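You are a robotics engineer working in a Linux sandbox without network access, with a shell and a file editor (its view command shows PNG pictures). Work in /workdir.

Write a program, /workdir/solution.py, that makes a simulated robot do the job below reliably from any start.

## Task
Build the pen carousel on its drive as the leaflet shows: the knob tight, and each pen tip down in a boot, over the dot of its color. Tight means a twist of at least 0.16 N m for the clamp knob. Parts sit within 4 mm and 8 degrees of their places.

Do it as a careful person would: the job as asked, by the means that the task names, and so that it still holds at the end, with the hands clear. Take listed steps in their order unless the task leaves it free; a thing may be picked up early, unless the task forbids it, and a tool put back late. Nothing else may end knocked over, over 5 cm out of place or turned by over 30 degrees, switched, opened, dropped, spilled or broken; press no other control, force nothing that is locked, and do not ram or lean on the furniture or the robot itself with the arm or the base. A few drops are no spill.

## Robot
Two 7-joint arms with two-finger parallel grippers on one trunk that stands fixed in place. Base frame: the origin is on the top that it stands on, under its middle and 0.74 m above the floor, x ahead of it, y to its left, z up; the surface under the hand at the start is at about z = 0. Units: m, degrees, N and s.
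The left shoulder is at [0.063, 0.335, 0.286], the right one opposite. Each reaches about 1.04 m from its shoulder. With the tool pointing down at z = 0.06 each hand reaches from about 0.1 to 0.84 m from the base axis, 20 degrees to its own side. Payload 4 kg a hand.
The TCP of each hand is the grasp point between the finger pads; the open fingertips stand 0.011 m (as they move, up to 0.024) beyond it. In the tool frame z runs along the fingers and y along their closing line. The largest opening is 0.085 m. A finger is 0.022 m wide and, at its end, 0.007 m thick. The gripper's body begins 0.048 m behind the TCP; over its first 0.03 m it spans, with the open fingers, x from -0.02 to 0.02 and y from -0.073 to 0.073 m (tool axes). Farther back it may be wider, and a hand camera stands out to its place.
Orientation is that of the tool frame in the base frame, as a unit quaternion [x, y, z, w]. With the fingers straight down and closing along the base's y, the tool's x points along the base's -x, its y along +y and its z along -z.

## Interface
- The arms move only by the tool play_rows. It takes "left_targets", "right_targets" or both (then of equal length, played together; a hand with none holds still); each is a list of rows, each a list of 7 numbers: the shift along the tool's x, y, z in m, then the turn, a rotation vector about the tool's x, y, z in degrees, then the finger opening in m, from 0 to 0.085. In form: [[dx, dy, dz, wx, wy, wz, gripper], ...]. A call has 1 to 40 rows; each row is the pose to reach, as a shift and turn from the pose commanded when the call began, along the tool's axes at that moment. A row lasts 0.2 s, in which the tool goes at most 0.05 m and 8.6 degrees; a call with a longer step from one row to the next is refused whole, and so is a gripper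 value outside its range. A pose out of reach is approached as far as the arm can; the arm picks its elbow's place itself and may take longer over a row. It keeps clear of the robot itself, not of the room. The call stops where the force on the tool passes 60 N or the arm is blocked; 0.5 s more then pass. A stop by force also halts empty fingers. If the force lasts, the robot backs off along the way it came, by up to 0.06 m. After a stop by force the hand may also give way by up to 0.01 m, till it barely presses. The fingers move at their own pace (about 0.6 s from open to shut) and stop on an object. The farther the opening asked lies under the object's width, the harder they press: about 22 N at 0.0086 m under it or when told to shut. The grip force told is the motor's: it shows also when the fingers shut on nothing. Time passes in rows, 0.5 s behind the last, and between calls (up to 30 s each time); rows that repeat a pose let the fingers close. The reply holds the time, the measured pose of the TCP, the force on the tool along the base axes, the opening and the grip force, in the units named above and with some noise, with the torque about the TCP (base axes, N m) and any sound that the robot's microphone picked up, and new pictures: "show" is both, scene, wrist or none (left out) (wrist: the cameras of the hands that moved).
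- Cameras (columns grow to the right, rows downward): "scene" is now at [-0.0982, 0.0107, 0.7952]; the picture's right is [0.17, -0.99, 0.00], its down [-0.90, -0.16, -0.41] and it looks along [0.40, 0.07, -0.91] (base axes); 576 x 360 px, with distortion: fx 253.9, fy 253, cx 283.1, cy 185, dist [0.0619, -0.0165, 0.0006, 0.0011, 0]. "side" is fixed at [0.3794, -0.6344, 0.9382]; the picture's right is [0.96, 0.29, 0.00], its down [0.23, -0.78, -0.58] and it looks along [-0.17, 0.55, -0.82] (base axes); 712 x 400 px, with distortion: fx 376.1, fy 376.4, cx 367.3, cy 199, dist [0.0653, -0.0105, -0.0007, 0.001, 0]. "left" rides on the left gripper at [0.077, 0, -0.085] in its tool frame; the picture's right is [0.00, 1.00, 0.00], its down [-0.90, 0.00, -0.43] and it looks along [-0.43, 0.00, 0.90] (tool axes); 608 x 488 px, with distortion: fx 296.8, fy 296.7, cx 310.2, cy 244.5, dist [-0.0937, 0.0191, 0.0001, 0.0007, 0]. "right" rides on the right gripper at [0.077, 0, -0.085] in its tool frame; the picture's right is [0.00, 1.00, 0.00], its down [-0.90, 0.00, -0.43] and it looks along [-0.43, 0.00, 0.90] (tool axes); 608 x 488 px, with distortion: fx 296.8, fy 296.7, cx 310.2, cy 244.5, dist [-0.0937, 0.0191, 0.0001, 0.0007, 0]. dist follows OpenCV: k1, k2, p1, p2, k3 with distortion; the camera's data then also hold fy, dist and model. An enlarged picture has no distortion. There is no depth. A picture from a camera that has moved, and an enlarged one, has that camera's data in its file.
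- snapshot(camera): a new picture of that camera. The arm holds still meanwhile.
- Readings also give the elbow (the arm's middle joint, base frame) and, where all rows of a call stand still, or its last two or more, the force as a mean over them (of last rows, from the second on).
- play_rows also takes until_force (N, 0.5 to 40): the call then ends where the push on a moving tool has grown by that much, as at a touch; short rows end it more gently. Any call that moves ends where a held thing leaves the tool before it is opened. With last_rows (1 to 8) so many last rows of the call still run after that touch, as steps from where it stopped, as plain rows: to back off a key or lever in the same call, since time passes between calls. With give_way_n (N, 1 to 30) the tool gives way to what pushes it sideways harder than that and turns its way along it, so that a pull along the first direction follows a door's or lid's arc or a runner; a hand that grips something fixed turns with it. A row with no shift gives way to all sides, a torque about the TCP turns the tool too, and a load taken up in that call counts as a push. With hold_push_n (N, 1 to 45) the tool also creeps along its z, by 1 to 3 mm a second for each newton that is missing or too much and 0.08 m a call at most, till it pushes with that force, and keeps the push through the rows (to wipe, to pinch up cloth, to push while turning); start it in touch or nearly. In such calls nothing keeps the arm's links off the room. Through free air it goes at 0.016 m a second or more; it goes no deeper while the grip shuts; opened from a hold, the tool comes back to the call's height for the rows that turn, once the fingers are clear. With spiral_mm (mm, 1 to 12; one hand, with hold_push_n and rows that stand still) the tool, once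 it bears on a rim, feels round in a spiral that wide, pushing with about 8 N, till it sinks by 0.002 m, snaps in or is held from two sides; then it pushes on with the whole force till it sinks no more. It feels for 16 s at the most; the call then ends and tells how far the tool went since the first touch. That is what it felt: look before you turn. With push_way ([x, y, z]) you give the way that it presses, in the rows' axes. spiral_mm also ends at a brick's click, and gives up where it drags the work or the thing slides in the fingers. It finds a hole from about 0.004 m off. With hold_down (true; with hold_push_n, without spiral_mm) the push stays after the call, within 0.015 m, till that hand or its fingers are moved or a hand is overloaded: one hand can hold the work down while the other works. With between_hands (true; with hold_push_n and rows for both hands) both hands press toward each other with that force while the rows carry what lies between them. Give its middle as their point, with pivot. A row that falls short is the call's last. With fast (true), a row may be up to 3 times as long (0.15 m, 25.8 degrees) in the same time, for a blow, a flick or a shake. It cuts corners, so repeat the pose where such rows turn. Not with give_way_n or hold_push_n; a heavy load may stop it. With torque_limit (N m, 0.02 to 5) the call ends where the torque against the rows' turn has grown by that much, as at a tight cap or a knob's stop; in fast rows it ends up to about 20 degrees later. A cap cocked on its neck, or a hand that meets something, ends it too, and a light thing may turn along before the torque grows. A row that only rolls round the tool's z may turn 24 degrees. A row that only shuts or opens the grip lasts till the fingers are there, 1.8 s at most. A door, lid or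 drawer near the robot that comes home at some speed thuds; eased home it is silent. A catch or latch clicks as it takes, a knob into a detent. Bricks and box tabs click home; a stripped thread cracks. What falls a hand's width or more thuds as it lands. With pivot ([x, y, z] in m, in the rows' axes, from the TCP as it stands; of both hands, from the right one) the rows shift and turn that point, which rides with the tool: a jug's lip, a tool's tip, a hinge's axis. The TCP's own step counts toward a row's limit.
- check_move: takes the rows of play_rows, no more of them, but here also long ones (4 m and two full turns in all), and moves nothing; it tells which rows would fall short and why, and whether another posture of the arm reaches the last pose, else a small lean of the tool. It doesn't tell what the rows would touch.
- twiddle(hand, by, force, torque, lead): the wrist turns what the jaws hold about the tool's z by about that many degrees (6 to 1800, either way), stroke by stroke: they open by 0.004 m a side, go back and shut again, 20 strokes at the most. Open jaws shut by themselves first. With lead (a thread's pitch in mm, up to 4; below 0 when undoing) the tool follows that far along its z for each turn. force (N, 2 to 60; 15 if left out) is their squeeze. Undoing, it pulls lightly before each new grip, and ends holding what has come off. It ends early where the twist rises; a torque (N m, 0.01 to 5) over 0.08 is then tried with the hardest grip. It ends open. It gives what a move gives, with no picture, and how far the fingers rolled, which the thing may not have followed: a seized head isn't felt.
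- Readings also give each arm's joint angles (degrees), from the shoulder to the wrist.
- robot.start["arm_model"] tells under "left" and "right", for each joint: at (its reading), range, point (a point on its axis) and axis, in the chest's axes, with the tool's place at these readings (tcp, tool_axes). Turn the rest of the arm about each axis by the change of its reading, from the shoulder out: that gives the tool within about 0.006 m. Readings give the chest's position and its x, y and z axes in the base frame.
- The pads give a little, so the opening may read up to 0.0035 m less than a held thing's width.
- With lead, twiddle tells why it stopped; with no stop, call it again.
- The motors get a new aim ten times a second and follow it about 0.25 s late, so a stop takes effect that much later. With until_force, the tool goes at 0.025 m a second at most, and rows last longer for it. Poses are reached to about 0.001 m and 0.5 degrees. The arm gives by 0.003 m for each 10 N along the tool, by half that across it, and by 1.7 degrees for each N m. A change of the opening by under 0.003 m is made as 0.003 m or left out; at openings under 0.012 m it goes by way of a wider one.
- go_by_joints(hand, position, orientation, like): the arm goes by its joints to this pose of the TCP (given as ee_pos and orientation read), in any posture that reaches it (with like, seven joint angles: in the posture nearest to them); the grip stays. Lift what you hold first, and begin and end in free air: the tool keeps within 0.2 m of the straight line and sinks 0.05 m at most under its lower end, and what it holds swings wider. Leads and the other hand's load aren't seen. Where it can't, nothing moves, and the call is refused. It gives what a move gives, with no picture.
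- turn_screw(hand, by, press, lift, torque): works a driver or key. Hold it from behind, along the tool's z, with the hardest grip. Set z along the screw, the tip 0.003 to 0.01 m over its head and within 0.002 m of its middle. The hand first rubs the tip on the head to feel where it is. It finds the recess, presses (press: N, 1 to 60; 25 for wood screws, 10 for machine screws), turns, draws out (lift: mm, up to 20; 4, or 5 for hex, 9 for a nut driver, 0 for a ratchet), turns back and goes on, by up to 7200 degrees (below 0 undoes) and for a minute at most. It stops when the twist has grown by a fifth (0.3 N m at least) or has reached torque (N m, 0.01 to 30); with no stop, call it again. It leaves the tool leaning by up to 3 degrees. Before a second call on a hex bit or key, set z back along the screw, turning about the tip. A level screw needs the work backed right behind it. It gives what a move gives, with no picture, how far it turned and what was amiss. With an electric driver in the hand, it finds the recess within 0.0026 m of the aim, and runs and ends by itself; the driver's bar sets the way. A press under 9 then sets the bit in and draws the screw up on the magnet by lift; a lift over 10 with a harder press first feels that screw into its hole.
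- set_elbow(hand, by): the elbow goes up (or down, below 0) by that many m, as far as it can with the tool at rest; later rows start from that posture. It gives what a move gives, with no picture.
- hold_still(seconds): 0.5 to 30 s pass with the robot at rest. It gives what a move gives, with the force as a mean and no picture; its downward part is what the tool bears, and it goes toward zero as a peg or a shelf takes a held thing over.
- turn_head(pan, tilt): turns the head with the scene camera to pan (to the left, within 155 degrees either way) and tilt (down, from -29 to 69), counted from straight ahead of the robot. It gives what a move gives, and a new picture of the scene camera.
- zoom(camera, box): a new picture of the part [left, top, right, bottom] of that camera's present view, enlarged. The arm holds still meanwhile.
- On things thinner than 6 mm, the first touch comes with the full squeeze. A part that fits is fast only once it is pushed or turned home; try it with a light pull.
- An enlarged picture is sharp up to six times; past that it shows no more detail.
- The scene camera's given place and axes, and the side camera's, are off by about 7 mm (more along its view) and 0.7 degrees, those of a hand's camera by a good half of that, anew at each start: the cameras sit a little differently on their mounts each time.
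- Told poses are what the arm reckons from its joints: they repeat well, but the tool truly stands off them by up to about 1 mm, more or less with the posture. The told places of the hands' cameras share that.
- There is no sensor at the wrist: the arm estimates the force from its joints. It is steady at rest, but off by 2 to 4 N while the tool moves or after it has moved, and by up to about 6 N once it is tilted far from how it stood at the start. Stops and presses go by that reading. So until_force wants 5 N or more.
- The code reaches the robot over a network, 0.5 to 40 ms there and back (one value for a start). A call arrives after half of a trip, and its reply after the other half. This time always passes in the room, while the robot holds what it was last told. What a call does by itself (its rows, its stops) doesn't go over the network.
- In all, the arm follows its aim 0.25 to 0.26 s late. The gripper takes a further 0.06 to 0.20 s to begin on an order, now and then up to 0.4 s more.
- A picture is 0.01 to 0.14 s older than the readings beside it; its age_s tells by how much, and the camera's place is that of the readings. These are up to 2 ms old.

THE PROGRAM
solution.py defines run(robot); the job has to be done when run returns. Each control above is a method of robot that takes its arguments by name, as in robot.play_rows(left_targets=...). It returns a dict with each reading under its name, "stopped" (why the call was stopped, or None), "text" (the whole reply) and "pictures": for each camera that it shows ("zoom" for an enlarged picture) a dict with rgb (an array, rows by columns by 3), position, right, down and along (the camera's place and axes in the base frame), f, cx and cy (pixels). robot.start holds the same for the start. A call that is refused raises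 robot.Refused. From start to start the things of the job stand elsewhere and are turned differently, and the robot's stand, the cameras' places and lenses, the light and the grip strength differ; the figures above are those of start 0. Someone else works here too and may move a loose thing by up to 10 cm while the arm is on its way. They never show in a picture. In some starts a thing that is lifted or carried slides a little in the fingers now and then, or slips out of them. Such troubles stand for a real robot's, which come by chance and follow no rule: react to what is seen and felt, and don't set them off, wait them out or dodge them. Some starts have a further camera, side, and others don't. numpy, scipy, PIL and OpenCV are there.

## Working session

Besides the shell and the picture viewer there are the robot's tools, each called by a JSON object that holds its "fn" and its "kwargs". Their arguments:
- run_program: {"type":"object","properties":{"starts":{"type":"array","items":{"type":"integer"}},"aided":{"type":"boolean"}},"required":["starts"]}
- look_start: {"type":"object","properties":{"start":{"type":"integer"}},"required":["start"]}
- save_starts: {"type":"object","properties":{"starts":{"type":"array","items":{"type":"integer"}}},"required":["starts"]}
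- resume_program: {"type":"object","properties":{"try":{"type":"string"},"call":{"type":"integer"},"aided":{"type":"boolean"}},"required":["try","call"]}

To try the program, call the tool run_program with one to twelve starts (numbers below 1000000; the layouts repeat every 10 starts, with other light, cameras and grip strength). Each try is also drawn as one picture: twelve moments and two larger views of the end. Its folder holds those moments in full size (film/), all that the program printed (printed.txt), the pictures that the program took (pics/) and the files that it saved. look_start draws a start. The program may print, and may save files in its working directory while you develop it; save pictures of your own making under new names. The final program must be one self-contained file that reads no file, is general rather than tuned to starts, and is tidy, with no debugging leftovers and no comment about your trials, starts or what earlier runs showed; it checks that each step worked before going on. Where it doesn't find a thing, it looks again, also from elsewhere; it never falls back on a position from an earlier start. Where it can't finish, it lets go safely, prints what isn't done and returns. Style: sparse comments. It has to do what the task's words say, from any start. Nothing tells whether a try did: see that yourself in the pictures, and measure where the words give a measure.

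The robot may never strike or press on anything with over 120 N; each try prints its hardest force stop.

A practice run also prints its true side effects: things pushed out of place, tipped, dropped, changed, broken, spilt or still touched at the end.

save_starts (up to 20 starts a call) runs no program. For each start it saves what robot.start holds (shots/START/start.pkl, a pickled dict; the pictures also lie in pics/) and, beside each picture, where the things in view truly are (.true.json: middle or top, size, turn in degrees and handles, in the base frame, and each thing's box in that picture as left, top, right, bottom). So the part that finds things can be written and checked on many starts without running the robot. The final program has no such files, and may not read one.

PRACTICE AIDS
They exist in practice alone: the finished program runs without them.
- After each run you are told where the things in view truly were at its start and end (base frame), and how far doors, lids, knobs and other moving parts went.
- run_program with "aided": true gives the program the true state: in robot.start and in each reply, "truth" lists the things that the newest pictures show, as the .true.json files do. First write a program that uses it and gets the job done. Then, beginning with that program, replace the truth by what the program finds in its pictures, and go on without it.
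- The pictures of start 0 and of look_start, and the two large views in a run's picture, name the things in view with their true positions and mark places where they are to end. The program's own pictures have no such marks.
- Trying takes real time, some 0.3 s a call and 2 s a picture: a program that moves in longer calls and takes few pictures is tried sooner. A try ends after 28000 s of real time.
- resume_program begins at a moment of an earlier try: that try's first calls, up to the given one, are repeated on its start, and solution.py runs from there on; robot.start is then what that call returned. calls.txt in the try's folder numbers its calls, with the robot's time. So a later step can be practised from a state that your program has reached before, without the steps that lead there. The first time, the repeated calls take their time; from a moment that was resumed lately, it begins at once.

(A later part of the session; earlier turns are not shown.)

```bash
cd /workdir && cat src/c_view* src/e_arm*
```

```text
DRIVE_TOP, DOT_RING, DOT_RADIUS = 0.0263, 0.067, 0.0075
HIDDEN = 9.0
Maps = namedtuple("Maps", "mat wood relative tint")


def patch(centre, half, step):
    """Points of a level square, indexed by x and y."""
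    line = np.arange(-round(half / step), round(half / step) + 1) * step
    return np.stack(np.meshgrid(line, line, [0.0], indexing="ij"), -1)[:, :, 0] + centre


def sample(image, pixels, border=0):
    flat = np.asarray(pixels, np.float32).reshape(-1, pixels.shape[-2], 2)
    values = cv2.remap(image, flat, None, cv2.INTER_LINEAR, borderValue=(border,) * 4)
    return values.reshape(pixels.shape[:-1] + image.shape[2:])


class View:
    """An enlarged picture of a hand camera; mount corrects the told place of the camera."""

    def __init__(self, picture, offset, mount, hand, palette=None):
        self.raw, self.palette = np.asarray(picture["rgb"]), palette
        told = np.array([picture[key] for key in ("right", "down", "along")]).T
        self.told = picture["position"] - offset, Rotation.from_matrix(told).as_matrix()
        self.focal, self.middle = picture["f"], np.array([picture["cx"], picture["cy"]])
        self.size, self.hand = np.array(self.raw.shape[1::-1]), hand
        self.correct(mount)

    @property
    def rgb(self):
        return self.raw.astype(np.float32)

    @property
    @functools.lru_cache(3)
    def soft(self):
        """The smoothed picture, in units of its grain."""
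        soft = cv2.GaussianBlur(np.sqrt(self.rgb + 6), (0, 0), 1.0)
        return soft / max(float(np.median(np.linalg.norm(soft[2:] - soft[:-2], axis=-1))), 0.04)

    @property
    @functools.lru_cache(3)
    def maps(self):
        return self.palette.read(self)

    def correct(self, mount):
        place, axes = self.told
        self.place, self.axes = place + axes @ mount[:3], axes @ Rotation.from_rotvec(mount[3:]).as_matrix()

    def depth(self, points):
        return np.maximum((points - self.place) @ self.axes[:, 2], 1e-3)

    def pixel(self, points):
        return (points - self.place) @ self.axes[:, :2] * (self.focal / self.depth(points))[..., None] + self.middle

    def ground(self, pixels, z):
        rays = (np.asarray(pixels) - self.middle) / self.focal @ self.axes[:, :2].T + self.axes[:, 2]
        return self.place + rays * ((z - self.place[2]) / np.minimum(rays[..., 2:], -0.05))

    def across(self, point):
        """The two directions in which a shift of that point shows."""
        ray = unit(point - self.place)
        side = unit(np.cross(self.axes[:, 1], ray))
        return np.array([side, np.cross(ray, side)])

    def at(self, image, points, border=0):
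        return sample(image, self.pixel(points), border)

    def cover(self, solids=()):
        """For each pixel the top of the hand or of the highest of these convex sets of points there, else -1."""
        tops = np.full(self.raw.shape[:2], -1, np.float32)
        for points in sorted(solids, key=lambda points: points[:, 2].max()):
            points = points[self.depth(points) > 0.03]
            if len(points) > 2:
                outline = cv2.convexHull(np.round(np.clip(self.pixel(points), -1e4, 1e4)).astype(np.int32))
                cv2.fillConvexPoly(tops, outline, float(points[:, 2].max()))
        balls = self.hand[self.depth(self.hand[:, :3]) > 0.08]
        for pixel, radius in zip(self.pixel(balls[:, :3]), (balls[:, 3] + 0.0015) / self.depth(balls[:, :3])):
            cv2.circle(tops, tuple(np.round(pixel).astype(int).tolist()), int(radius * self.focal), HIDDEN, -1)
        return tops


def dot_places(drive):
    """The dots of a drive at (x, y, z, yaw)."""
    return drive[:3] + DOT_RING * heading(drive[3] + 45 * np.arange(8))


def spot_drive(view):
    """The likeliest ring of eight dots on a white plate, and how clear it is."""
    step = 0.0015
    points = patch(view.ground(view.size / 2, DRIVE_TOP), min(0.24, 110 / view.focal), step)
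    pale = view.at(view.rgb.min(2), points)
    radius = np.linalg.norm(patch(0, 0.012, step), axis=-1)
    core, rim = [cv2.filter2D(pale, -1, (k / k.sum()).astype(np.float32))
                 for k in (radius < 0.0055, (radius > 0.0085) & (radius < 0.0115))]
    dot = np.clip((rim - core) / (rim + 20), 0, 0.5)
    best = (0.0, None)
    for yaw in np.arange(-22.5, 22.5, 2.5):
        shifts = np.round(DOT_RING / step * heading(yaw + 45 * np.arange(8))[:, :2]).astype(int)
        score = np.sort([np.roll(dot, tuple(-s), (0, 1)) for s in shifts], 0)[:3].mean(0)
        cell = np.unravel_index(score.argmax(), score.shape)
        if score[cell] > best[0]:
            best = float(score[cell]), np.append(points[cell], yaw)
    return best


def find_dots(view, drive):
    """Number, pixel, colour and the plate's colour for each dot that shows whole."""
    found = []
    for k, place in enumerate(dot_places(drive)):
        points = patch(place, 0.016, 0.00025)
        rgb = view.at(view.rgb, points)
        pale = cv2.GaussianBlur(rgb.min(2), (0, 0), 1.5)
        white, dark = np.percentile(pale, 70), np.median(pale[52:77, 52:77])
        labels = ndimage.label(pale < (white + dark) / 2)[0]
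        inside = labels == labels[64, 64]
        if not labels[64, 64] or dark > 0.75 * white:
            continue
        middle = points[inside].mean(0)
        radius = np.linalg.norm(points - middle, axis=-1)
        size = math.sqrt(inside.sum() / math.pi) * 0.00025
        if abs(size - DOT_RADIUS) < 0.0007 and radius[inside].max() < size + 0.0007:
            plate = np.median(rgb[(radius > 0.009) & (radius < 0.011)], 0)
            found.append((k, view.pixel(middle), np.median(rgb[radius < 0.005], 0), plate))
    return found


def calibrate(views, drive):
    """Fits the drive's pose and the camera's mount to the dots in several views; also gives these and the error."""
    def pose(x):
        return np.array([x[0], x[1], DRIVE_TOP, x[2]])

    def errors(x):
        misses = [x[3:] / 0.08]
        for view, found in dots:
            view.correct(x[3:])
            places = dot_places(pose(x))[[dot[0] for dot in found]]
            off = view.pixel(places) - [dot[1] for dot in found]
            misses.append((off * view.depth(places)[:, None] / view.focal).ravel() * 1000)
        return np.concatenate(misses)

    x = np.r_[drive[[0, 1, 3]], np.zeros(6)]
    guesses = [np.append(spot[:3], x[2] + wrap(spot[3] - x[2], 45)) if score > 0.25 else drive
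               for score, spot in map(spot_drive, views)]
    for _ in range(2):
        dots = [(view, found) for view, found in zip(views, map(find_dots, views, guesses)) if len(found) >= 4]
        fit = least_squares(errors, x, x_scale=[1, 1, 500] + [1] * 6, loss="soft_l1", f_scale=0.5)
        x, guesses = fit.x, [pose(fit.x)] * len(views)
        for view in views:
            view.correct(x[3:])
    return pose(x), x[3:], [dot for _, found in dots for dot in found], float(np.sqrt(np.mean(fit.fun ** 2)))


def chroma(rgb):
    """Log colour ratios as complex numbers: the angle is the hue."""
    red, green, blue = np.moveaxis(np.log(rgb + 3), -1, 0)
    return red - green + 1j * (blue - green)


def ramp(value, start, end):
    return np.clip((value - start) / (end - start), 0, 1).astype(np.float32)


def mismatch(colour, others):
    """How unlike a colour is to each of the others, all relative to the mat's brightness."""
    a, b = chroma(60 * np.asarray(colour)), chroma(60 * np.asarray(others))
    hue = np.abs(np.angle(a / (b + 1e-6))) * np.minimum(np.minimum(np.abs(a), np.abs(b)), 1)
    strength = np.log((np.ptp(colour) + 0.1) / (np.ptp(others, axis=-1) + 0.1))
    vivid = ramp(np.abs(a), 0.25, 0.6) - ramp(np.abs(b), 0.25, 0.6)
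    return np.sqrt((1.5 * hue) ** 2 + (0.5 * strength) ** 2 + (0.8 * vivid) ** 2)


def tint_of(tone, brightness):
    """A unit vector of the hue's cosine and sine, darkness and paleness."""
    vivid, pale = ramp(np.abs(tone + 0.05 - 0.13j), 0.33, 0.6), ramp(brightness, 0.85, 1.35)
    hue = np.angle(tone)
    return unit(np.stack([vivid * np.cos(hue), vivid * np.sin(hue), (1 - vivid) * (1 - pale), (1 - vivid) * pale], -1))


class Palette:
    """How one camera shows the drive's plate, its dots and the mat."""

    def __init__(self, survey, dots):
        plate = np.median([dot[3] / dot[3].mean() for dot in dots if dot[3].max() < 250] or [np.ones(3)], 0)
        self.balance = (1 / plate).astype(np.float32)
        pixels = chroma(np.array([view.raw[::8, ::8] for view in survey]) * self.balance)
        self.mat = complex(np.median(pixels.real), np.median(pixels.imag))
        self.dots = 2.6 * np.array([np.median([dot[2] / dot[3] for dot in dots if dot[0] == k], 0) for k in range(8)])

    def read(self, view):
        """How far each pixel is mat or wood, its colour relative to the mat's brightness, and its tint."""
        rgb = cv2.GaussianBlur(view.rgb, (0, 0), max(0.8, view.focal / 900)) * self.balance
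        tone = chroma(rgb)
        along = tone / self.mat
        plain = (np.abs(along.real - 1) < 0.6) & (np.abs(along.imag) < 0.3)
        small = cv2.resize(np.dstack([plain, plain * along.real, plain * rgb.mean(2)]).astype(np.float32), (38, 30),
                           interpolation=cv2.INTER_AREA)
        small = cv2.GaussianBlur(small, (0, 0), view.focal / 300) + 0.02 * small.mean((0, 1)) + [1e-5, 1e-5, 8e-4]
        local = cv2.resize(small[..., 1:] / small[..., :1], rgb.shape[1::-1])
        level = along.real / local[..., 0]
        mat = ramp(level, 0.3, 0.65) * ramp(level, 2.0, 1.55) * ramp(np.abs(along.imag), 0.7, 0.35)
        wood = ramp(np.cos(np.angle(tone) + 0.85), 0.7, 0.85) * ramp(np.abs(tone), 0.15, 0.25)
        relative = (rgb / local[..., 1:]).astype(np.float32)
        return Maps(mat, wood, relative, (tint_of(tone, relative.mean(2)) * (1 - mat)[..., None]).astype(np.float32))


class Trouble(Exception):
    """A step that didn't work and has to be tried anew."""


class Arm:
    def __init__(self, robot, name, room):
        self.robot, self.name, self.room = robot, name, room
        self.kinematics = Kinematics(robot.start["arm_model"][name], np.array(robot.start["chest position"]))
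        self.shoulder = self.kinematics.shoulder
        self.side = np.sign(self.shoulder[1])
        self.other = self.load = self.palette = None
        self.mount, self.offset, self.failed, self.trail = np.zeros(6), np.zeros(3), [], deque(maxlen=16)
        self.read(robot.start)
        self.aim, self.at_rest = (self.p, self.axes), self.bulk()
        self.opening = min(self.width, 0.085)

    def read(self, reply):
        self.p = reply[self.name + "_ee_pos"] - self.offset
        self.axes = Rotation.from_quat(reply[self.name + "_orientation"]).as_matrix()
        self.q = np.array(reply[self.name + "_joint angles"], float)
        self.trail.append(self.q)
        self.width, self.squeeze = reply[self.name + "_width"], reply[self.name + "_finger_force"]
        self.stopped = reply.get("stopped")
        if self.stopped or "approached as far as" in reply.get("text", ""):
            self.aim = self.p, self.axes

    def link_balls(self, q):
        """The forearm's balls, then the upper arm's."""
        elbow, wrist, _, _ = self.kinematics.forward(q)
        points = [wrist + t * (elbow - wrist) for t in (0, 0.25, 0.5, 0.75, 1)]
        points += [elbow + t * (self.shoulder - elbow) for t in (0.25, 0.5, 0.75)]
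        radii = np.broadcast_to([0.065, 0.055, 0.055, 0.055, 0.07, 0.06, 0.06, 0.06], wrist.shape[:-1] + (8,))
        return np.concatenate([np.stack(points, -2), radii[..., None]], -1)

    def bulk(self):
        hand = np.vstack([hand_balls(0.085)[-13:], [0, 0, 0, 0.06]])
        return np.vstack([self.link_balls(self.q), posed(hand, self.p, self.axes)])

    def arm_gaps(self, q):
        """Distance of the links and the gripper's body from the room and from the other arm at rest."""
        rest = self.other.at_rest
        _, _, p, axes = self.kinematics.forward(q)
        links = self.link_balls(q)
        balls = np.concatenate([links, posed(np.vstack([hand_balls(0.04)[-7:], [0, 0, -0.03, 0.07]]), p, axes)], -2)
        between = np.linalg.norm(balls[..., None, :3] - rest[:, :3], axis=-1) - balls[..., 3:] - rest[:, 3]
        return np.concatenate([self.room.gaps(links[..., :6, :]), between.min(-1) - 0.01, links[..., :1, 2] - 0.09], -1)

    def posture(self, p, axes):
        """For each path (poses along the last axis) the best joint angles, and their merit: below 0 if none will do."""
        swivels = np.array([0.0, -20, 20, -40, 40, -60, 60]).reshape((-1,) + (1,) * (p.ndim - 1))
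        q, room = self.kinematics.inverse(p + 0 * swivels[..., None], axes, swivels)
        ease = ((room - [8, 6, 8, 1, 8, 5, 10]) / [20, 15, 20, 6, 20, 10, 25]).min(-1)
        ease = np.minimum(ease, np.minimum(np.abs(q[..., 5]) - 4, q[..., 3] - 25) / 12)
        smooth = np.abs(np.diff(q, axis=-2, prepend=q[..., :1, :])).max(-1) < 40
        merit = np.where(smooth, np.minimum(ease, 1), -1).min(-1)
        able = merit > 0
        merit[able] = np.minimum(merit[able], self.arm_gaps(q[able]).min((-1, -2)) / 0.03)
        merit = np.where(merit > 0, merit * (1 - np.abs(swivels[..., 0]) / 200), -1)
        best = merit.argmax(0)[None]
        return np.take_along_axis(q, best[..., None, None], 0)[0], merit.max(0)

    def all_gaps(self, q):
        _, _, p, axes = self.kinematics.forward(q)
        balls = hand_balls(max(self.width, self.opening))
        balls = posed(balls if self.load is None else np.vstack([balls, self.load.balls()]), p, axes)
        return np.hstack([np.minimum(self.room.gaps(balls), balls[..., 2] - balls[..., 3]), self.arm_gaps(q)])

    def passable(self, start, end, margin):
        """Whether turning all joints evenly from start to end is free, and tame enough for go_by_joints."""
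        q = np.linspace(start, end, int(np.abs(end - start).max() / 3) + 8)
        p = self.kinematics.forward(q)[2]
        way = p[-1] - p[0]
        along = np.clip((p - p[0]) @ way / (way @ way + 1e-9), 0, 1)
        astray = np.linalg.norm(p - p[0] - along[:, None] * way, axis=1).max()
        if astray > 0.17 or p[:, 2].min() < min(p[0, 2], p[-1, 2]) - 0.035:
            return False
        gaps = self.all_gaps(q)
        at_ends = np.minimum(gaps[0], gaps[-1])
        return bool((gaps >= np.minimum(at_ends - 0.3 * np.abs(at_ends) - 0.001, margin)).all())

    def waypoints(self, goal):
        """Postures over both ends, between them, and in the open in front of the shoulder."""
        _, _, ends, frames = self.kinematics.forward(np.array([self.q, goal]))
        turn = Rotation.from_matrix(frames[0].T @ frames[1]).as_rotvec()
        poses = [(ends[0] + t * (ends[1] - ends[0]) + rise * UP, frames[0] @ Rotation.from_rotvec(t * turn).as_matrix())
                 for t in (0, 0.25, 0.5, 0.75, 1) for rise in (0.025, 0.06, 0.15)]
        poses += [(at_height(self.shoulder, z) + out * heading(way), tool_axes(way + spin))
                  for out, z in ((0.33, 0.3), (0.36, 0.17))
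                  for way in self.side * np.array([-60, -30, 0]) for spin in range(-150, 151, 50)]
        q, merit = self.posture(*(np.array(column)[:, None] for column in zip(*poses)))
        return q[merit > 0, 0]

    def detours(self, goal, count):
        """Postures strewn round the direct way."""
        chance = np.random.default_rng(0)
        along = np.clip(chance.uniform(-0.2, 1.2, (count, 1)), 0, 1)
        q = self.q + along * (goal - self.q) + chance.normal(0, 15, (count, 7))
        low, high = self.kinematics.range.T
        return q[((q > low + 5) & (q < high - 5)).all(1) & (self.kinematics.forward(q)[3][:, 2, 2] < -0.3)]

    def travel(self, p, axes, goal):
        """Goes by the joints to a pose with the posture goal, over waypoints where needed; False if there is no way."""
        for strewn, margin in ((0, 0.02), (400, 0.02), (400, 0.007)):
            stops = np.vstack([self.waypoints(goal), self.trail, self.detours(goal, strewn)])
            stops = stops[self.all_gaps(stops).min(1) > 0.6 * margin][:140]
            if self.follow_route(np.vstack([self.q, goal, stops]), (p, axes), margin):
                return True
        return False

    def lengths(self, nodes):
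        """The length of the way between any two postures; a high way counts more with a load, which could fall far."""
        steps = nodes - nodes[:, None]
        turn = np.abs(steps).max(-1)
        if self.load is not None:
            heights = self.kinematics.forward(nodes[:, None] + np.multiply.outer([0.2, 0.5, 0.8], steps))[2][..., 2]
            turn *= 1 + 25 * np.maximum(heights - 0.17, 0).mean(0)
        return turn + 25

    def follow_route(self, nodes, end, margin):
        """Takes the shortest free route from the first posture to the second; False if there is none."""
        cost, alike = self.lengths(nodes), np.abs(nodes - nodes[:, None]).max(-1) < 15
        here, checked, refusals = 0, set(), np.zeros(len(nodes))
        while here != 1:
            route = [here]
            following = dijkstra(cost, indices=1, directed=False, return_predecessors=True)[1]
            while route[-1] != 1:
                route.append(following[route[-1]])
                if route[-1] < 0:
                    return False
            legs = [leg for leg in zip(route, route[1:]) if leg not in checked]
            barred = next((leg for leg in legs if not self.passable(*nodes[list(leg)], margin)), None)
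            checked.update(legs[:legs.index(barred)] if barred else legs)
            stop = route[1]
            if barred:
                cost[barred] = cost[barred[::-1]] = 0
            elif self.swing(*(end if stop == 1 else self.kinematics.forward(nodes[stop])[2:]), nodes[stop]):
                here = stop
            else:
                refusals += alike[stop]
                refused = np.outer(alike[here] | (refusals[stop] > 2), alike[stop])
                cost[refused | refused.T] = 0
        return True

    def swing(self, p, axes, like):
        self.aim, before = (p, axes), self.aim
        try:
            self.read(self.robot.go_by_joints(hand=self.name, position=(p + self.offset).tolist(), like=like.tolist(),
                                              orientation=Rotation.from_matrix(axes).as_quat().tolist()))
        except self.robot.Refused:
            self.aim = before
            return False
        if self.stopped:
            raise Trouble(self.stopped)
        return True

    def go_to(self, p, axes, bonus=0.0):
        """Travels to the handiest of these poses; False if none can be reached."""
        p = np.broadcast_to(p, axes.shape[:-1])
        q, merit = self.posture(p[:, None], axes[:, None])
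        free = (merit > 0) & (self.room.gaps(posed(hand_balls(self.opening), p, axes)).min(-1) > 0.01)
        order = np.argsort(np.abs(q[:, 0] - self.q).max(-1) / 300 - merit - bonus)
        return any(self.travel(p[i], axes[i], q[i, 0]) for i in order[free[order]][:3])

    def reach(self, plan, shift, posture):
        """Travels to a plan's pose, shifted."""
        if not self.travel(plan.p + shift, plan.axes, posture):
            self.shun(plan)
            raise Trouble("the %s arm has no free way" % self.name)

    def move(self, p, axes=None, step=0.045, opening=None, **options):
        """A straight move; returns why it stopped, or None."""
        start, frame = self.aim
        axes = frame if axes is None else axes
        self.opening = self.opening if opening is None else opening
        whole = np.r_[frame.T @ (p - start), Rotation.from_matrix(frame.T @ axes).as_rotvec(degrees=True)]
        count = math.ceil(max(np.linalg.norm(whole[:3]) / step, np.linalg.norm(whole[3:]) / 8, 1))
        rows = [[*(whole * k).tolist(), float(self.opening)] for k in np.linspace(0, 1, min(count, 40) + 1)[1:]]
        self.aim = np.array(p), axes
        self.read(self.robot.play_rows(**{self.name + "_targets": rows}, **options))
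        return self.stopped

    def lower(self, p):
        """Feels its way down to p; gives how far above it the tool ended."""
        self.move(p, step=0.005, until_force=10)
        return self.p[2] - p[2]

    def feel_in(self, p):
        """From a touch on a hole's rim, feels its way in; gives how far above p the tool ended."""
        self.move(self.p)
        self.move(self.aim[0], hold_push_n=6, spiral_mm=3, push_way=(self.axes.T @ -UP).tolist())
        return self.p[2] - p[2]

    def twist(self, torque):
        """Screws on what lies between the fingers; gives the torque that stopped it, or 0."""
        reply = self.robot.twiddle(hand=self.name, by=900, force=15, torque=torque, lead=1)
        self.read(reply)
        self.aim = self.p, self.axes
        slipping = re.search(r"at about ([\d.]+) N m", reply["text"])
        return float(slipping[1]) if slipping else torque * ("rose to the torque" in (self.stopped or ""))

    def shun(self, plan):
        self.failed.append(plan)

    def check_load(self):
        if self.stopped or self.squeeze < 2:
            raise Trouble(self.stopped or "the %s slipped out" % self.load.kind)

    def grip(self, opening):
        return self.move(self.aim[0], opening=opening)

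    def zoom(self, box):
        picture = self.robot.zoom(camera=self.name, box=[int(round(v)) for v in box])["pictures"]["zoom"]
        return View(picture, self.offset, self.mount, posed(hand_balls(self.width), self.p, self.axes), self.palette)

    def look(self, target, radius):
        """An enlarged picture of a ball of that radius."""
        lens = self.robot.start["pictures"][self.name]
        size = np.array(lens["rgb"].shape[1::-1])
        sight = LENS_AXES @ (self.axes.T @ (target - self.p) - LENS) - self.mount[:3]
        ahead = max(sight[2], 0.03)
        middle = np.array([lens["cx"], lens["cy"]]) + lens["f"] * sight[:2] / ahead
        half = size / size[1] * np.clip(lens["f"] * radius / ahead, size[1] / 12, size[1] / 2)
        middle = np.clip(middle, half, size - half)
        return self.zoom([*(middle - half), *(middle + half)])
```

```bash
cd /workdir && cat src/d_parts*
```

```text
SOCKETS = 42 * heading(45 * np.arange(8))[:, :2]
# A part is made of frusta (x, y, low, low radius, high, high radius) in mm, from the middle of its bottom.
SHAPES = {name: np.array(frusta) / 1000 for name, frusta in {
    "wheel": [(0, 0, 0, 55, 4, 55), (0, 0, 4, 14, 24, 14)] + [(x, y, 4, 10.5, 12, 10.5) for x, y in SOCKETS],
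    "boot": [(0, 0, 0, 7.6, 18.7, 7.9)],
    "sleeve": [(0, 0, 0, 12.5, 17, 12.5)],
    "guide": [(0, 0, 0, 33, 4, 33), (0, 0, 4, 14, 20, 14)] + [(x, y, 0, 11, 5, 11) for x, y in SOCKETS],
    "knob": [(0, 0, 0, 7.5, 12, 7.5), (0, 0, 12, 14.6, 24, 14.6)],
    "pen": [(0, 0, 0, 0.6, 11.7, 3.1), (0, 0, 11.7, 3.1, 16.7, 6), (0, 0, 16.7, 6, 33, 6), (0, 0, 33, 8.2, 36, 8.2),
            (0, 0, 36, 6, 55, 6)]}.items()}
# Further sharp rims (x, y, height, radius) in mm.
RIMS = {"boot": [(0, 0, 17.7, 4.8)], "sleeve": [(0, 0, 17, 8.9)], "guide": [(x, y, 5, 7.3) for x, y in SOCKETS]}
TINTS = {kind: unit(np.array(tint)) for kind, tint in {
    "wheel": (-0.1, 0.4, 1, 0), "boot": (1, -0.12, 0, 0), "sleeve": (0, 0, 0.3, 1), "guide": (0, 0, 0, 1),
    "knob": (-0.1, 0.4, 1, 0)}.items()}
ROUND = heading(np.arange(0, 360, 7.5))
COLLAR, UNSURE = 0.0345, 0.35


def lying(way):
    """Axes of a part whose top points along a bearing."""
    return rot("z", way) @ rot("y", 90)


class Part:
    def __init__(self, kind, p, axes, dot=None):
        self.kind, self.p, self.axes, self.dot = kind, np.array(p, float), axes, dot
        self.shape = SHAPES[kind]
        self.height, self.radius = self.shape[:, 4].max(), self.shape[:, 3].max()
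        self.large = kind in ("wheel", "guide")
        self.score, self.support, self.fitted, self.unlike = 1.0, 0.0, False, np.zeros(8)

    def along(self, distance):
        return self.p + distance * self.axes[:, 2]

    @property
    def middle(self):
        """The middle of the part; of a pen, that of its coloured barrel."""
        return self.along(COLLAR if self.kind == "pen" else self.height / 2)

    def place(self, points):
        return self.p + points @ self.axes.T

    def solids(self):
        """The two rims of each thin slice."""
        slices = []
        for x, y, low, r, high, s in self.shape:
            rims = np.linspace([x, y, low] + r * ROUND, [x, y, high] + s * ROUND, math.ceil((high - low) / 0.006) + 1)
            slices += [self.place(np.vstack(pair)) for pair in zip(rims, rims[1:])]
        return slices

    def blocks(self):
        flat = math.hypot(*self.axes[:2, 2])
        prisms = []
        for x, y, low, r, high, s in self.shape:
            a, b = self.place(np.array([[x, y, low], [x, y, high]]))
            radius = max(r, s) if flat < 0.7 else (r + s) / 2
            top = max(a[2], b[2]) + radius * flat
            half, rounding = (apart(a, b) / 2, radius * (flat > 0.7)), radius * (flat <= 0.7)
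            prisms.append(block((a + b) / 2, top, rounding, half, bearing(b - a)))
        return prisms

    def balls(self):
        balls = [(x, y, z, max(r, s)) for x, y, low, r, high, s in self.shape if r < 0.03
                 for z in np.linspace(low, high, 5)[1::2]]
        return np.column_stack([self.place(np.array(balls)[:, :3]), np.array(balls)[:, 3]])

    def core(self, share=0.6):
        """Points within the part's coloured body, at that share of its radius."""
        return self.place(np.array([[x, y, z] + share * min(r, s) * way
                                    for x, y, low, r, high, s in self.shape if r > 0.001
                                    for z in np.linspace(low + 0.001, high - 0.001, int((high - low) / 0.006) + 1)
                                    for way in ROUND[::8]]))

    def overlaps(self, other):
        return apart(self.middle, other.middle) < 0.11 and any(
            (outside(prism, b.core()) <= 0).any() for a, b in ((self, other), (other, self)) for prism in a.blocks())

    def moved(self, p, axes):
        """The part carried along with a frame."""
        part = copy.copy(self)
        part.p, part.axes = p + axes @ self.p, axes @ self.axes
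        return part

    def within(self, p, axes):
        """The part as seen from a frame."""
        return self.moved(-axes.T @ p, axes.T)

    def turned(self, axes, middle):
        """The part with these axes and that middle."""
        turn = axes @ self.axes.T
        return self.moved(middle - turn @ self.middle, turn)

    def flipped(self):
        return self.turned(self.axes @ rot("x", 180), self.middle)


def ring(radius, near, far, count=16, centre=(0, 0)):
    """Template points (x, y, height on the near side, height on the far side) in mm."""
    return [(centre[0] + x, centre[1] + y, near, far) for x, y, _ in radius * heading(np.arange(count) * 360 / count)]


def strip(xs, ys, z):
    return [(x, y, z, z) for x in xs for y in ys]


# Kind, its points of one colour, those round them, and turns to try.
TEMPLATES = [
    ("wheel", ring(50, 2, 4) + ring(28, 4, 4, 8), ring(61, 0, 4, 24), [0]),
    ("guide", ring(28, 4, 4) + [p for c in SOCKETS for p in ring(8.7, 5, 5, 4, c)],
     ring(57, 0, 5, 24) + ring(42, 2, 2, 8), np.arange(0, 45, 5)),
    ("pen", strip(np.linspace(-11, 25, 10), (-3.5, 0, 3.5), 8.5) + strip([7], (-6.5, 6.5), 8.5),
     strip((-15, -9, -3, 1, 14, 20, 25), (-9.5, 9.5), 8.5) + strip((-24, -19, 31, 33), (-4, 0, 4), 8.5),
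     np.arange(0, 360, 12)),
    ("knob", ring(12, 11, 24) + ring(6, 24, 24, 6), ring(18.5, 6, 24), [0]),
    ("sleeve", ring(10.7, 17, 17), ring(15.5, 0, 17) + ring(5, 17, 17, 8), [0]),
    ("boot", ring(6.3, 3, 19, 8) + ring(6.7, 19, 19, 8), ring(11, 0, 19), [0])]


def template_points(view, centres, points, turn):
    points = np.array(points) / 1000
    offsets = points[:, :2] @ rot("z", turn)[:2, :2].T
    far = (centres[:, :2] - view.place[:2]) @ offsets.T > 0
    heights = np.where(far, points[:, 3], points[:, 2])
    return centres[:, None] + np.dstack([np.broadcast_to(offsets, far.shape + (2,)), heights])


def match(view, seen, centres, kind, inner, outer, turn):
    """How well the template fits at each centre: one colour within, and others, mostly mat, round it."""
    pixels = [view.pixel(template_points(view, centres, points, turn)) for points in (inner, outer)]
    shown = [sample(seen, where) for where in pixels]
    tints = [sample(view.maps.tint, where) for where in pixels]
    own = unit((tints[0] * shown[0][..., None]).sum(1))
    within, around = [(np.clip(np.einsum("ijk,ik->ij", t, own), 0, 1) * s).sum(1) / (s.sum(1) + 1e-6)
                      for t, s in zip(tints, shown)]
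    on_mat = (sample(view.maps.mat, pixels[1]) * shown[1]).sum(1) / (shown[1].sum(1) + 1e-6)
    hidden = 0.4 * (1 - shown[0].mean(1)) + 0.15 * (1 - shown[1].mean(1))
    score = within - around - hidden - 2 * np.maximum(0.45 - on_mat, 0)
    if kind == "pen":
        tip = view.pixel(template_points(view, centres, strip((-23, -20.5, -18), [0], 7), turn))
        metal = np.maximum(1 - sample(view.maps.mat, tip), 0.6 * (1 - sample(seen, tip)))
        return score - 0.25 * (1 - metal.mean(1))
    return score - 2 * np.maximum(0.8 - own @ TINTS[kind], 0)


def detect(view, cover, prisms, kinds=SHAPES):
    """Possible parts in their usual poses on the mat, outside these blocks."""
    seen = (cover < 0).astype(np.float32)
    points = patch(view.ground(view.size / 2, 0), min(0.28, 150 / view.focal), 0.0015)
    free = np.all([outside(prism, points) > 0.002 for prism in prisms], 0)
    solid = view.at((1 - view.maps.mat) * seen, points + 0.008 * UP)
    bulk = ndimage.uniform_filter(solid, 31)
    near = ndimage.binary_closing(solid > 0.5, iterations=7) & (bulk < 0.85)
    lattice = np.indices(solid.shape)
    found = []
    for kind, inner, outer, turns in TEMPLATES:
        model = Part(kind, [-0.0275, 0, 0.0082], lying(0)) if kind == "pen" else Part(kind, np.zeros(3), np.eye(3))
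        if model.large:
            wide = (bulk > 0.75) & (ndimage.uniform_filter(solid, 85) < 0.85)
            cells = np.argwhere(free & wide & (lattice % 2 == 0).all(0))
        else:
            cells = np.argwhere(free & near & ((lattice.sum(0) % 2 == 0) | (len(turns) == 1)))
        if kind not in kinds or not len(cells):
            continue
        centres = points[tuple(cells.T)]
        scores = np.array([match(view, seen, centres, kind, inner, outer, turn) for turn in turns])
        best = scores.max(0)
        while best.max() > 0.62:
            i = best.argmax()
            found.append(model.moved(centres[i], rot("z", turns[scores[:, i].argmax()])))
            found[-1].score = best[i]
            best[np.linalg.norm(centres - centres[i], axis=1) < 1.3 * model.radius] = 0
    return found


def edges(view, part):
    """Points and directions of the part's edges that it doesn't hide itself."""
    eye = part.axes.T @ (view.place - part.p)
    points, ways, owners = [], [], []

    def add(places, directions, owner):
        points.append(places)
        ways.append(np.broadcast_to(directions, places.shape))
        owners.extend([owner] * len(places))

    def add_rim(x, y, z, radius, owner):
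        angles = np.linspace(0, 360, int(min(radius, 0.03) * 4000) + 4, endpoint=False)
        add([x, y, z] + radius * heading(angles), heading(angles + 90), owner)

    for i, (x, y, low, r, high, s) in enumerate(part.shape):
        add_rim(x, y, low, r, i)
        add_rim(x, y, high, s, i)
        toward = eye - [x, y, low]
        level_with_eye = r + (s - r) / (high - low) * toward[2]
        spread = math.degrees(math.acos(np.clip(level_with_eye / math.hypot(*toward[:2]), -1, 1)))
        for way in heading(bearing(toward) + np.array([-spread, spread])) if spread > 45 else []:
            a, b = [x, y, low] + r * way, [x, y, high] + s * way
            add(np.linspace(a, b, int((high - low) / 0.0012) + 2)[1:-1], unit(b - a), i)
    if eye[2] > abs(eye[0]) + abs(eye[1]):
        for x, y, z, radius in np.reshape(RIMS.get(part.kind, []), (-1, 4)) / 1000:
            add_rim(x, y, z, radius, -1)
    for angle in (0, 90, 180, 270) if part.large else []:
        side = heading(angle + 90)
        add(part.height * UP + 0.00615 * heading(angle) + np.linspace(-0.005, 0.005, 9)[:, None] * side, side, -1)
    points, ways, owners = np.vstack(points), np.vstack(ways), np.array(owners)
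    steps = np.array([0, 0.5, 1, 2, 4, 7, 11, 16, 22, 30]) / 1000
    rays = points[:, None] + unit(eye - points)[:, None] * steps[:, None]
    hidden = np.zeros(len(points), bool)
    for i, (x, y, low, r, high, s) in enumerate(part.shape):
        z = rays[..., 2]
        radius = r + (s - r) * np.clip((z - low) / (high - low), 0, 1)
        depth = np.minimum(radius - np.hypot(rays[..., 0] - x, rays[..., 1] - y), np.minimum(z - low, high - z))
        hidden |= (owners >= 0) & ((depth > 0.0001).any(1) | ((depth[:, 0] > -0.0001) & (owners != i)))
    return part.place(points[~hidden]), ways[~hidden] @ part.axes.T


def edge_profiles(view, cover, points, ways, steps):
    """The points that show, their normals in the picture, and the edge strength at these steps along them."""
    if len(points):
        shown = view.at(cover, points[None], HIDDEN)[0] < points[:, 2] + 0.0015
        points, ways = points[shown], ways[shown]
    if len(points) < 12:
        return points, None, None
    pixels = view.pixel(points)
    tangents = unit(view.pixel(points + 1e-4 * ways) - pixels)
    normals = tangents[:, ::-1] * [1, -1]
    lines = pixels[:, None] + normals[:, None] * steps[:, None]
    slope = sum(sample(view.soft, lines + (normals + k * tangents)[:, None])
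                - sample(view.soft, lines + (k * tangents - normals)[:, None]) for k in (-1.5, 0, 1.5))
    clear = sample(cover, lines, HIDDEN) < points[:, 2:] + 0.0015
    return points, normals, np.linalg.norm(slope, axis=-1) / 3 * clear


def fit_edges(sights, model, shifts, turns, pivot, reaches=(0.004, 0.002, 0.001, 0.0007)):
    """The shift and turn that lay a model's edges on those in the sights, and the share of them that agree.

    A sight is a view with its cover; model gives the edges for a view, shift and turn."""
    p, axes, support = np.zeros(3), np.eye(3), 0.0
    scales = [view.focal / view.depth(pivot) for view, _ in sights]
    pixel = 1 / np.mean(scales)
    for reach in np.maximum(reaches, 3 * pixel):
        steps, centre = np.linspace(-reach, reach, 33), p + axes @ pivot
        slopes, strength = [], []
        for (view, cover), scale in zip(sights, scales):
            points, normals, profiles = edge_profiles(view, cover, *model(view, p, axes), steps * scale)
            if profiles is not None:
                motions = [np.broadcast_to(v, points.shape) for v in shifts]
                motions += [np.cross(w, points - centre) for w in turns]
                moves = view.pixel(points + 1e-4 * np.array(motions)) - view.pixel(points)
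                slopes.append((moves * normals).sum(2).T / (1e-4 * scale))
                strength.append(profiles)
        if not slopes:
            return p, axes, 0.0
        slopes, strength = np.vstack(slopes), np.vstack(strength)
        peaks = (strength >= ndimage.maximum_filter1d(strength, 3, axis=1)) * strength ** 2 / (strength ** 2 + 16)
        peaks[:, [0, -1]] = 0
        x, stiff = np.zeros(slopes.shape[1]), np.diag([0.01] * len(shifts) + [2e-5] * len(turns))
        for width in reach * np.array([0.7, 0.5, 0.35, 0.25, 0.2, 0.2]):
            weights = peaks * np.exp(-0.5 * ((steps - (slopes @ x)[:, None]) / max(width, 0.8 * pixel)) ** 2)
            weights /= weights.sum(1, keepdims=True) + 0.1
            x = np.linalg.solve(slopes.T * weights.sum(1) @ slopes + stiff, slopes.T @ weights @ steps)
        turn = Rotation.from_rotvec(x[len(shifts):] @ np.reshape(turns, (-1, 3))).as_matrix()
        p, axes = centre + x[:len(shifts)] @ np.array(shifts) + turn @ (p - centre), turn @ axes
        near = np.abs(steps - (slopes @ x)[:, None]) < max(0.0005, 1.1 * pixel)
        support = float((peaks * near).max(1).mean())
    return p, axes, support


def fit_part(sights, part, shifts, turns=(), **options):
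    p, axes, support = fit_edges(sights, lambda view, *pose: edges(view, part.moved(*pose)), shifts, turns,
                                 part.middle, **options)
    part = part.moved(p, axes)
    part.support = support
    return part


def turned_to_fit(view, cover, part):
    """A wheel or guide turned so that its sockets and its square hole lie on those in the picture."""
    def strength(angle):
        points, ways = edges(view, Part(part.kind, part.p, part.axes @ rot("z", angle)))
        off_axis = np.abs(np.linalg.norm(np.cross(points - part.p, part.axes[:, 2]), axis=1) - 0.042) < 0.0112
        profiles = edge_profiles(view, cover, points[off_axis], ways[off_axis], np.linspace(-1.5, 1.5, 7))[2]
        return 0 if profiles is None else np.minimum(profiles.max(1), 6).mean()

    angle = max(np.arange(0, 45, 1.5), key=strength)
    round_hole = [part.place(part.height * UP + 0.0072 * heading(angle + a + np.arange(0, 360, 90))) for a in (0, 45)]
    flats, corners = [view.at(view.rgb, points[None]).mean() for points in round_hole]
    return part.turned(part.axes @ rot("z", angle + 45 * (flats < corners)), part.middle)


def refine(sights, part):
    """A resting part, shifted and turned level until it fits its edges."""
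    level = np.eye(3)[:2]
    if abs(part.axes[2, 2]) < 0.9:
        return fit_part(sights, part, level, [UP, unit(np.cross(UP, part.axes[:, 2]))] if part.kind == "pen" else [UP])
    if not part.large:
        return fit_part(sights, part, level)
    part = turned_to_fit(*sights[0], fit_part(sights, part, level, reaches=(0.004, 0.002)))
    return fit_part(sights, part, level, [UP], reaches=(0.002, 0.001, 0.0007))


def openness(sights, boot):
    """Above 0 where the boot's top shows a hole or its bottom shows none, below 0 for the reverse."""
    votes = 0.0
    for view, _ in sights:
        facing = unit(view.place - boot.middle) @ boot.axes[:, 2]
        end = boot.height * (facing > 0) * UP
        hole, wall = [np.median(view.at(view.rgb, boot.place(end + r * ROUND)[None])[..., 0]) + 3
                      for r in (0.0025, 0.0062)]
        votes += facing ** 3 * np.clip(4 * (0.75 - hole / wall), -1, 1)
    return votes


def pointedness(sights, pen):
    """Above 0 where the pen's nib shows at its own end or none at the other, below 0 for the reverse."""
    votes = 0.0
    for sight, (sign, guess) in itertools.product(sights, ((1, pen), (-1, pen.flipped()))):
        points, ways = edges(sight[0], guess)
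        nib = (points - guess.p) @ guess.axes[:, 2] < 0.0135
        support = fit_edges([sight], lambda _, p, axes: (points[nib] + p, ways[nib]), sight[0].across(guess.p), [],
                            guess.p, (0.002, 0.001))[2]
        votes += sign * (support - 0.7) * (support > 0)
    return votes


def wrong_way(sights, part):
    """Whether a part's ends are in truth the other way round."""
    if part.kind in ("pen", "boot"):
        return (pointedness if part.kind == "pen" else openness)(sights, part) < 0
    return part.kind == "sleeve" and part.axes[2, 2] < 0


def fit_held_pen(sights, pen, closing):
    """A pen between the fingers; one seen from the side may also have swung in them, or point the other way."""
    def fits(guess):
        shifted = fit_part(sights, guess, shifts, [ray])
        pitched = fit_part(sights, shifted, shifts, [closing, ray], reaches=(0.002, 0.001, 0.0007, 0.0005))
        return shifted, fit_part(sights, pitched, np.eye(3), [closing, ray], reaches=(0.001, 0.0007, 0.0005, 0.0005))

    ray, pinch = unit(pen.middle - sights[0][0].place), pen.along(0.047)
    shifts = [closing, np.cross(closing, ray)]
    shifted, best = fits(pen)
    if best.support < 0.78 and abs(ray @ pen.axes[:, 2]) < 0.6:
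        swings = Rotation.from_rotvec(np.outer([-12, 12, -24, 24], closing), degrees=True).as_matrix()
        guesses = [pen.moved(pinch - swing @ pinch, swing) for swing in swings] + [pen.flipped()]
        best = max((fits(guess)[1] for guess in guesses), key=lambda fit: fit.support)
    return best if best.support > 0.78 else shifted


def unlike_dots(sights, pen):
    """How unlike the pen's barrel is to each dot."""
    unlike = []
    for view, cover in sights:
        aside = unit(np.cross(pen.axes[:, 2], view.place - pen.middle))
        points = pen.along(np.linspace(0.019, 0.052, 24)[:, None])[:, None] + np.outer([-0.003, 0, 0.003], aside)
        shown = view.at(cover, points, HIDDEN) < points[..., 2]
        if shown.any():
            unlike.append(mismatch(np.median(view.at(view.maps.relative, points)[shown], 0), view.palette.dots))
    return np.mean(unlike or [np.ones(8)], 0)


def locate(sights, likeness, part, spot, guesses):
    """A part near a spot, however it lies, from views of several sides with their maps of its colour; or None."""
    step, bulk = 0.002, 0.4 * part.radius
    grid = patch(at_height(spot, 0), 0.085, step)[:, :, None] + np.arange(-0.01, 0.125, step)[:, None] * UP
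    volume = np.mean([np.where(view.at(cover, grid, HIDDEN) > grid[..., 2] + 0.002, UNSURE, view.at(like, grid))
                      for (view, cover), like in zip(sights, likeness)], 0) * (grid[..., 2] >= 0)

    def agreement(points):
        cells = np.round((points - grid[0, 0, 0]) / step).astype(int)
        return volume.ravel()[np.ravel_multi_index(np.moveaxis(cells, -1, 0), volume.shape, "clip")].mean(-1)

    centres = grid.reshape(-1, 3)[np.argsort(-ndimage.gaussian_filter(volume, bulk / step).ravel())[:750:3]]
    frames = rot("z", 137.508 * np.arange(400)) @ rot("y", np.degrees(np.arccos(np.linspace(1, -1, 400))))
    skin = (part.core(0.85) - part.middle) @ part.axes
    scores = np.array([agreement(centres[:, None] + skin @ frame.T) for frame in frames])
    guesses = list(guesses)
    for _ in range(8 if part.large else 20):
        i, j = np.unravel_index(scores.argmax(), scores.shape)
        guesses.append(part.turned(frames[i], centres[j]))
        near = np.linalg.norm(centres - centres[j], axis=1) < 2.5 * bulk
        scores[np.ix_(frames[:, :, 2] @ frames[i, :, 2] > 0.92, near)] = 0
    fits = []
    for guess in guesses:
        guess = fit_part(sights, guess, np.eye(3), guess.axes.T[:2], reaches=(0.005, 0.003, 0.002))
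        guess = turned_to_fit(*sights[0], guess) if part.large else guess
        fits.append(fit_part(sights, guess, np.eye(3), guess.axes.T[:2 + part.large], reaches=(0.002, 0.001, 0.0007)))
        fits[-1].score = agreement(fits[-1].core(0.85))
    best = max(fits, key=lambda fit: fit.support + fit.score)
    print("   locate", part.kind, best.middle, best.axes[:, 2].round(2), "support %.2f colour %.2f" % (best.support, best.score), "open %.2f" % openness(sights, best))  # DEV
    if best.support < 0.5 or best.score < 0.58:
        return None
    return best.flipped() if wrong_way(sights, best) else best


def sticking_out(sights, likeness, pen, rack, spot):
    """A pen of which only an end shows from under the rack near a spot, or None."""
    points, offsets = patch(at_height(spot, pen.radius), 0.06, 0.001), patch(0, 0.036, 0.001)
    signs = [(view.at(cover, points, HIDDEN) < 0) * view.at((like > 0.5) - 0.4 * view.maps.mat + 0.14, points)
             for (view, cover), like in zip(sights, likeness)]
    evidence, guesses = np.mean(signs, 0) * (outside(rack, points) > 0.002), []
    for way in range(0, 360, 8):
        guess = pen.turned(lying(way), np.zeros(3))
        outline = np.any([outside(prism, offsets) <= 0 for prism in guess.blocks()], 0)
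        area = cv2.filter2D(evidence, -1, outline.astype(np.float32)) * (outside(rack, points) < 0.01)
        guesses.append(guess.moved(points[np.unravel_index(area.argmax(), area.shape)], np.eye(3)))
        guesses[-1].score = area.max() / 250
    fits = [refine(sights, guess) for guess in sorted(guesses, key=lambda guess: -guess.score)[:16]]
    best = max(fits, key=lambda fit: fit.support + fit.score)
    print("   sticking", "%s %d %.0f %.2f;" % (best.middle[:2], bearing(best.axes[:, 2]), best.score * 250, best.support))  # DEV
    return best if best.support + best.score > 0.7 and best.score > 0.01 else None


def pick_out(candidates):
    """The best candidates that don't overlap; a large part outweighs the small ones that it explains."""
    bonus = {"wheel": 0.3, "guide": 0.3, "pen": 0.12, "knob": 0.1}
    parts = []
    for part in sorted(candidates, key=lambda c: -c.score - bonus.get(c.kind, 0)):
        if not any(part.overlaps(other) for other in parts):
            parts.append(part)
    return parts
```

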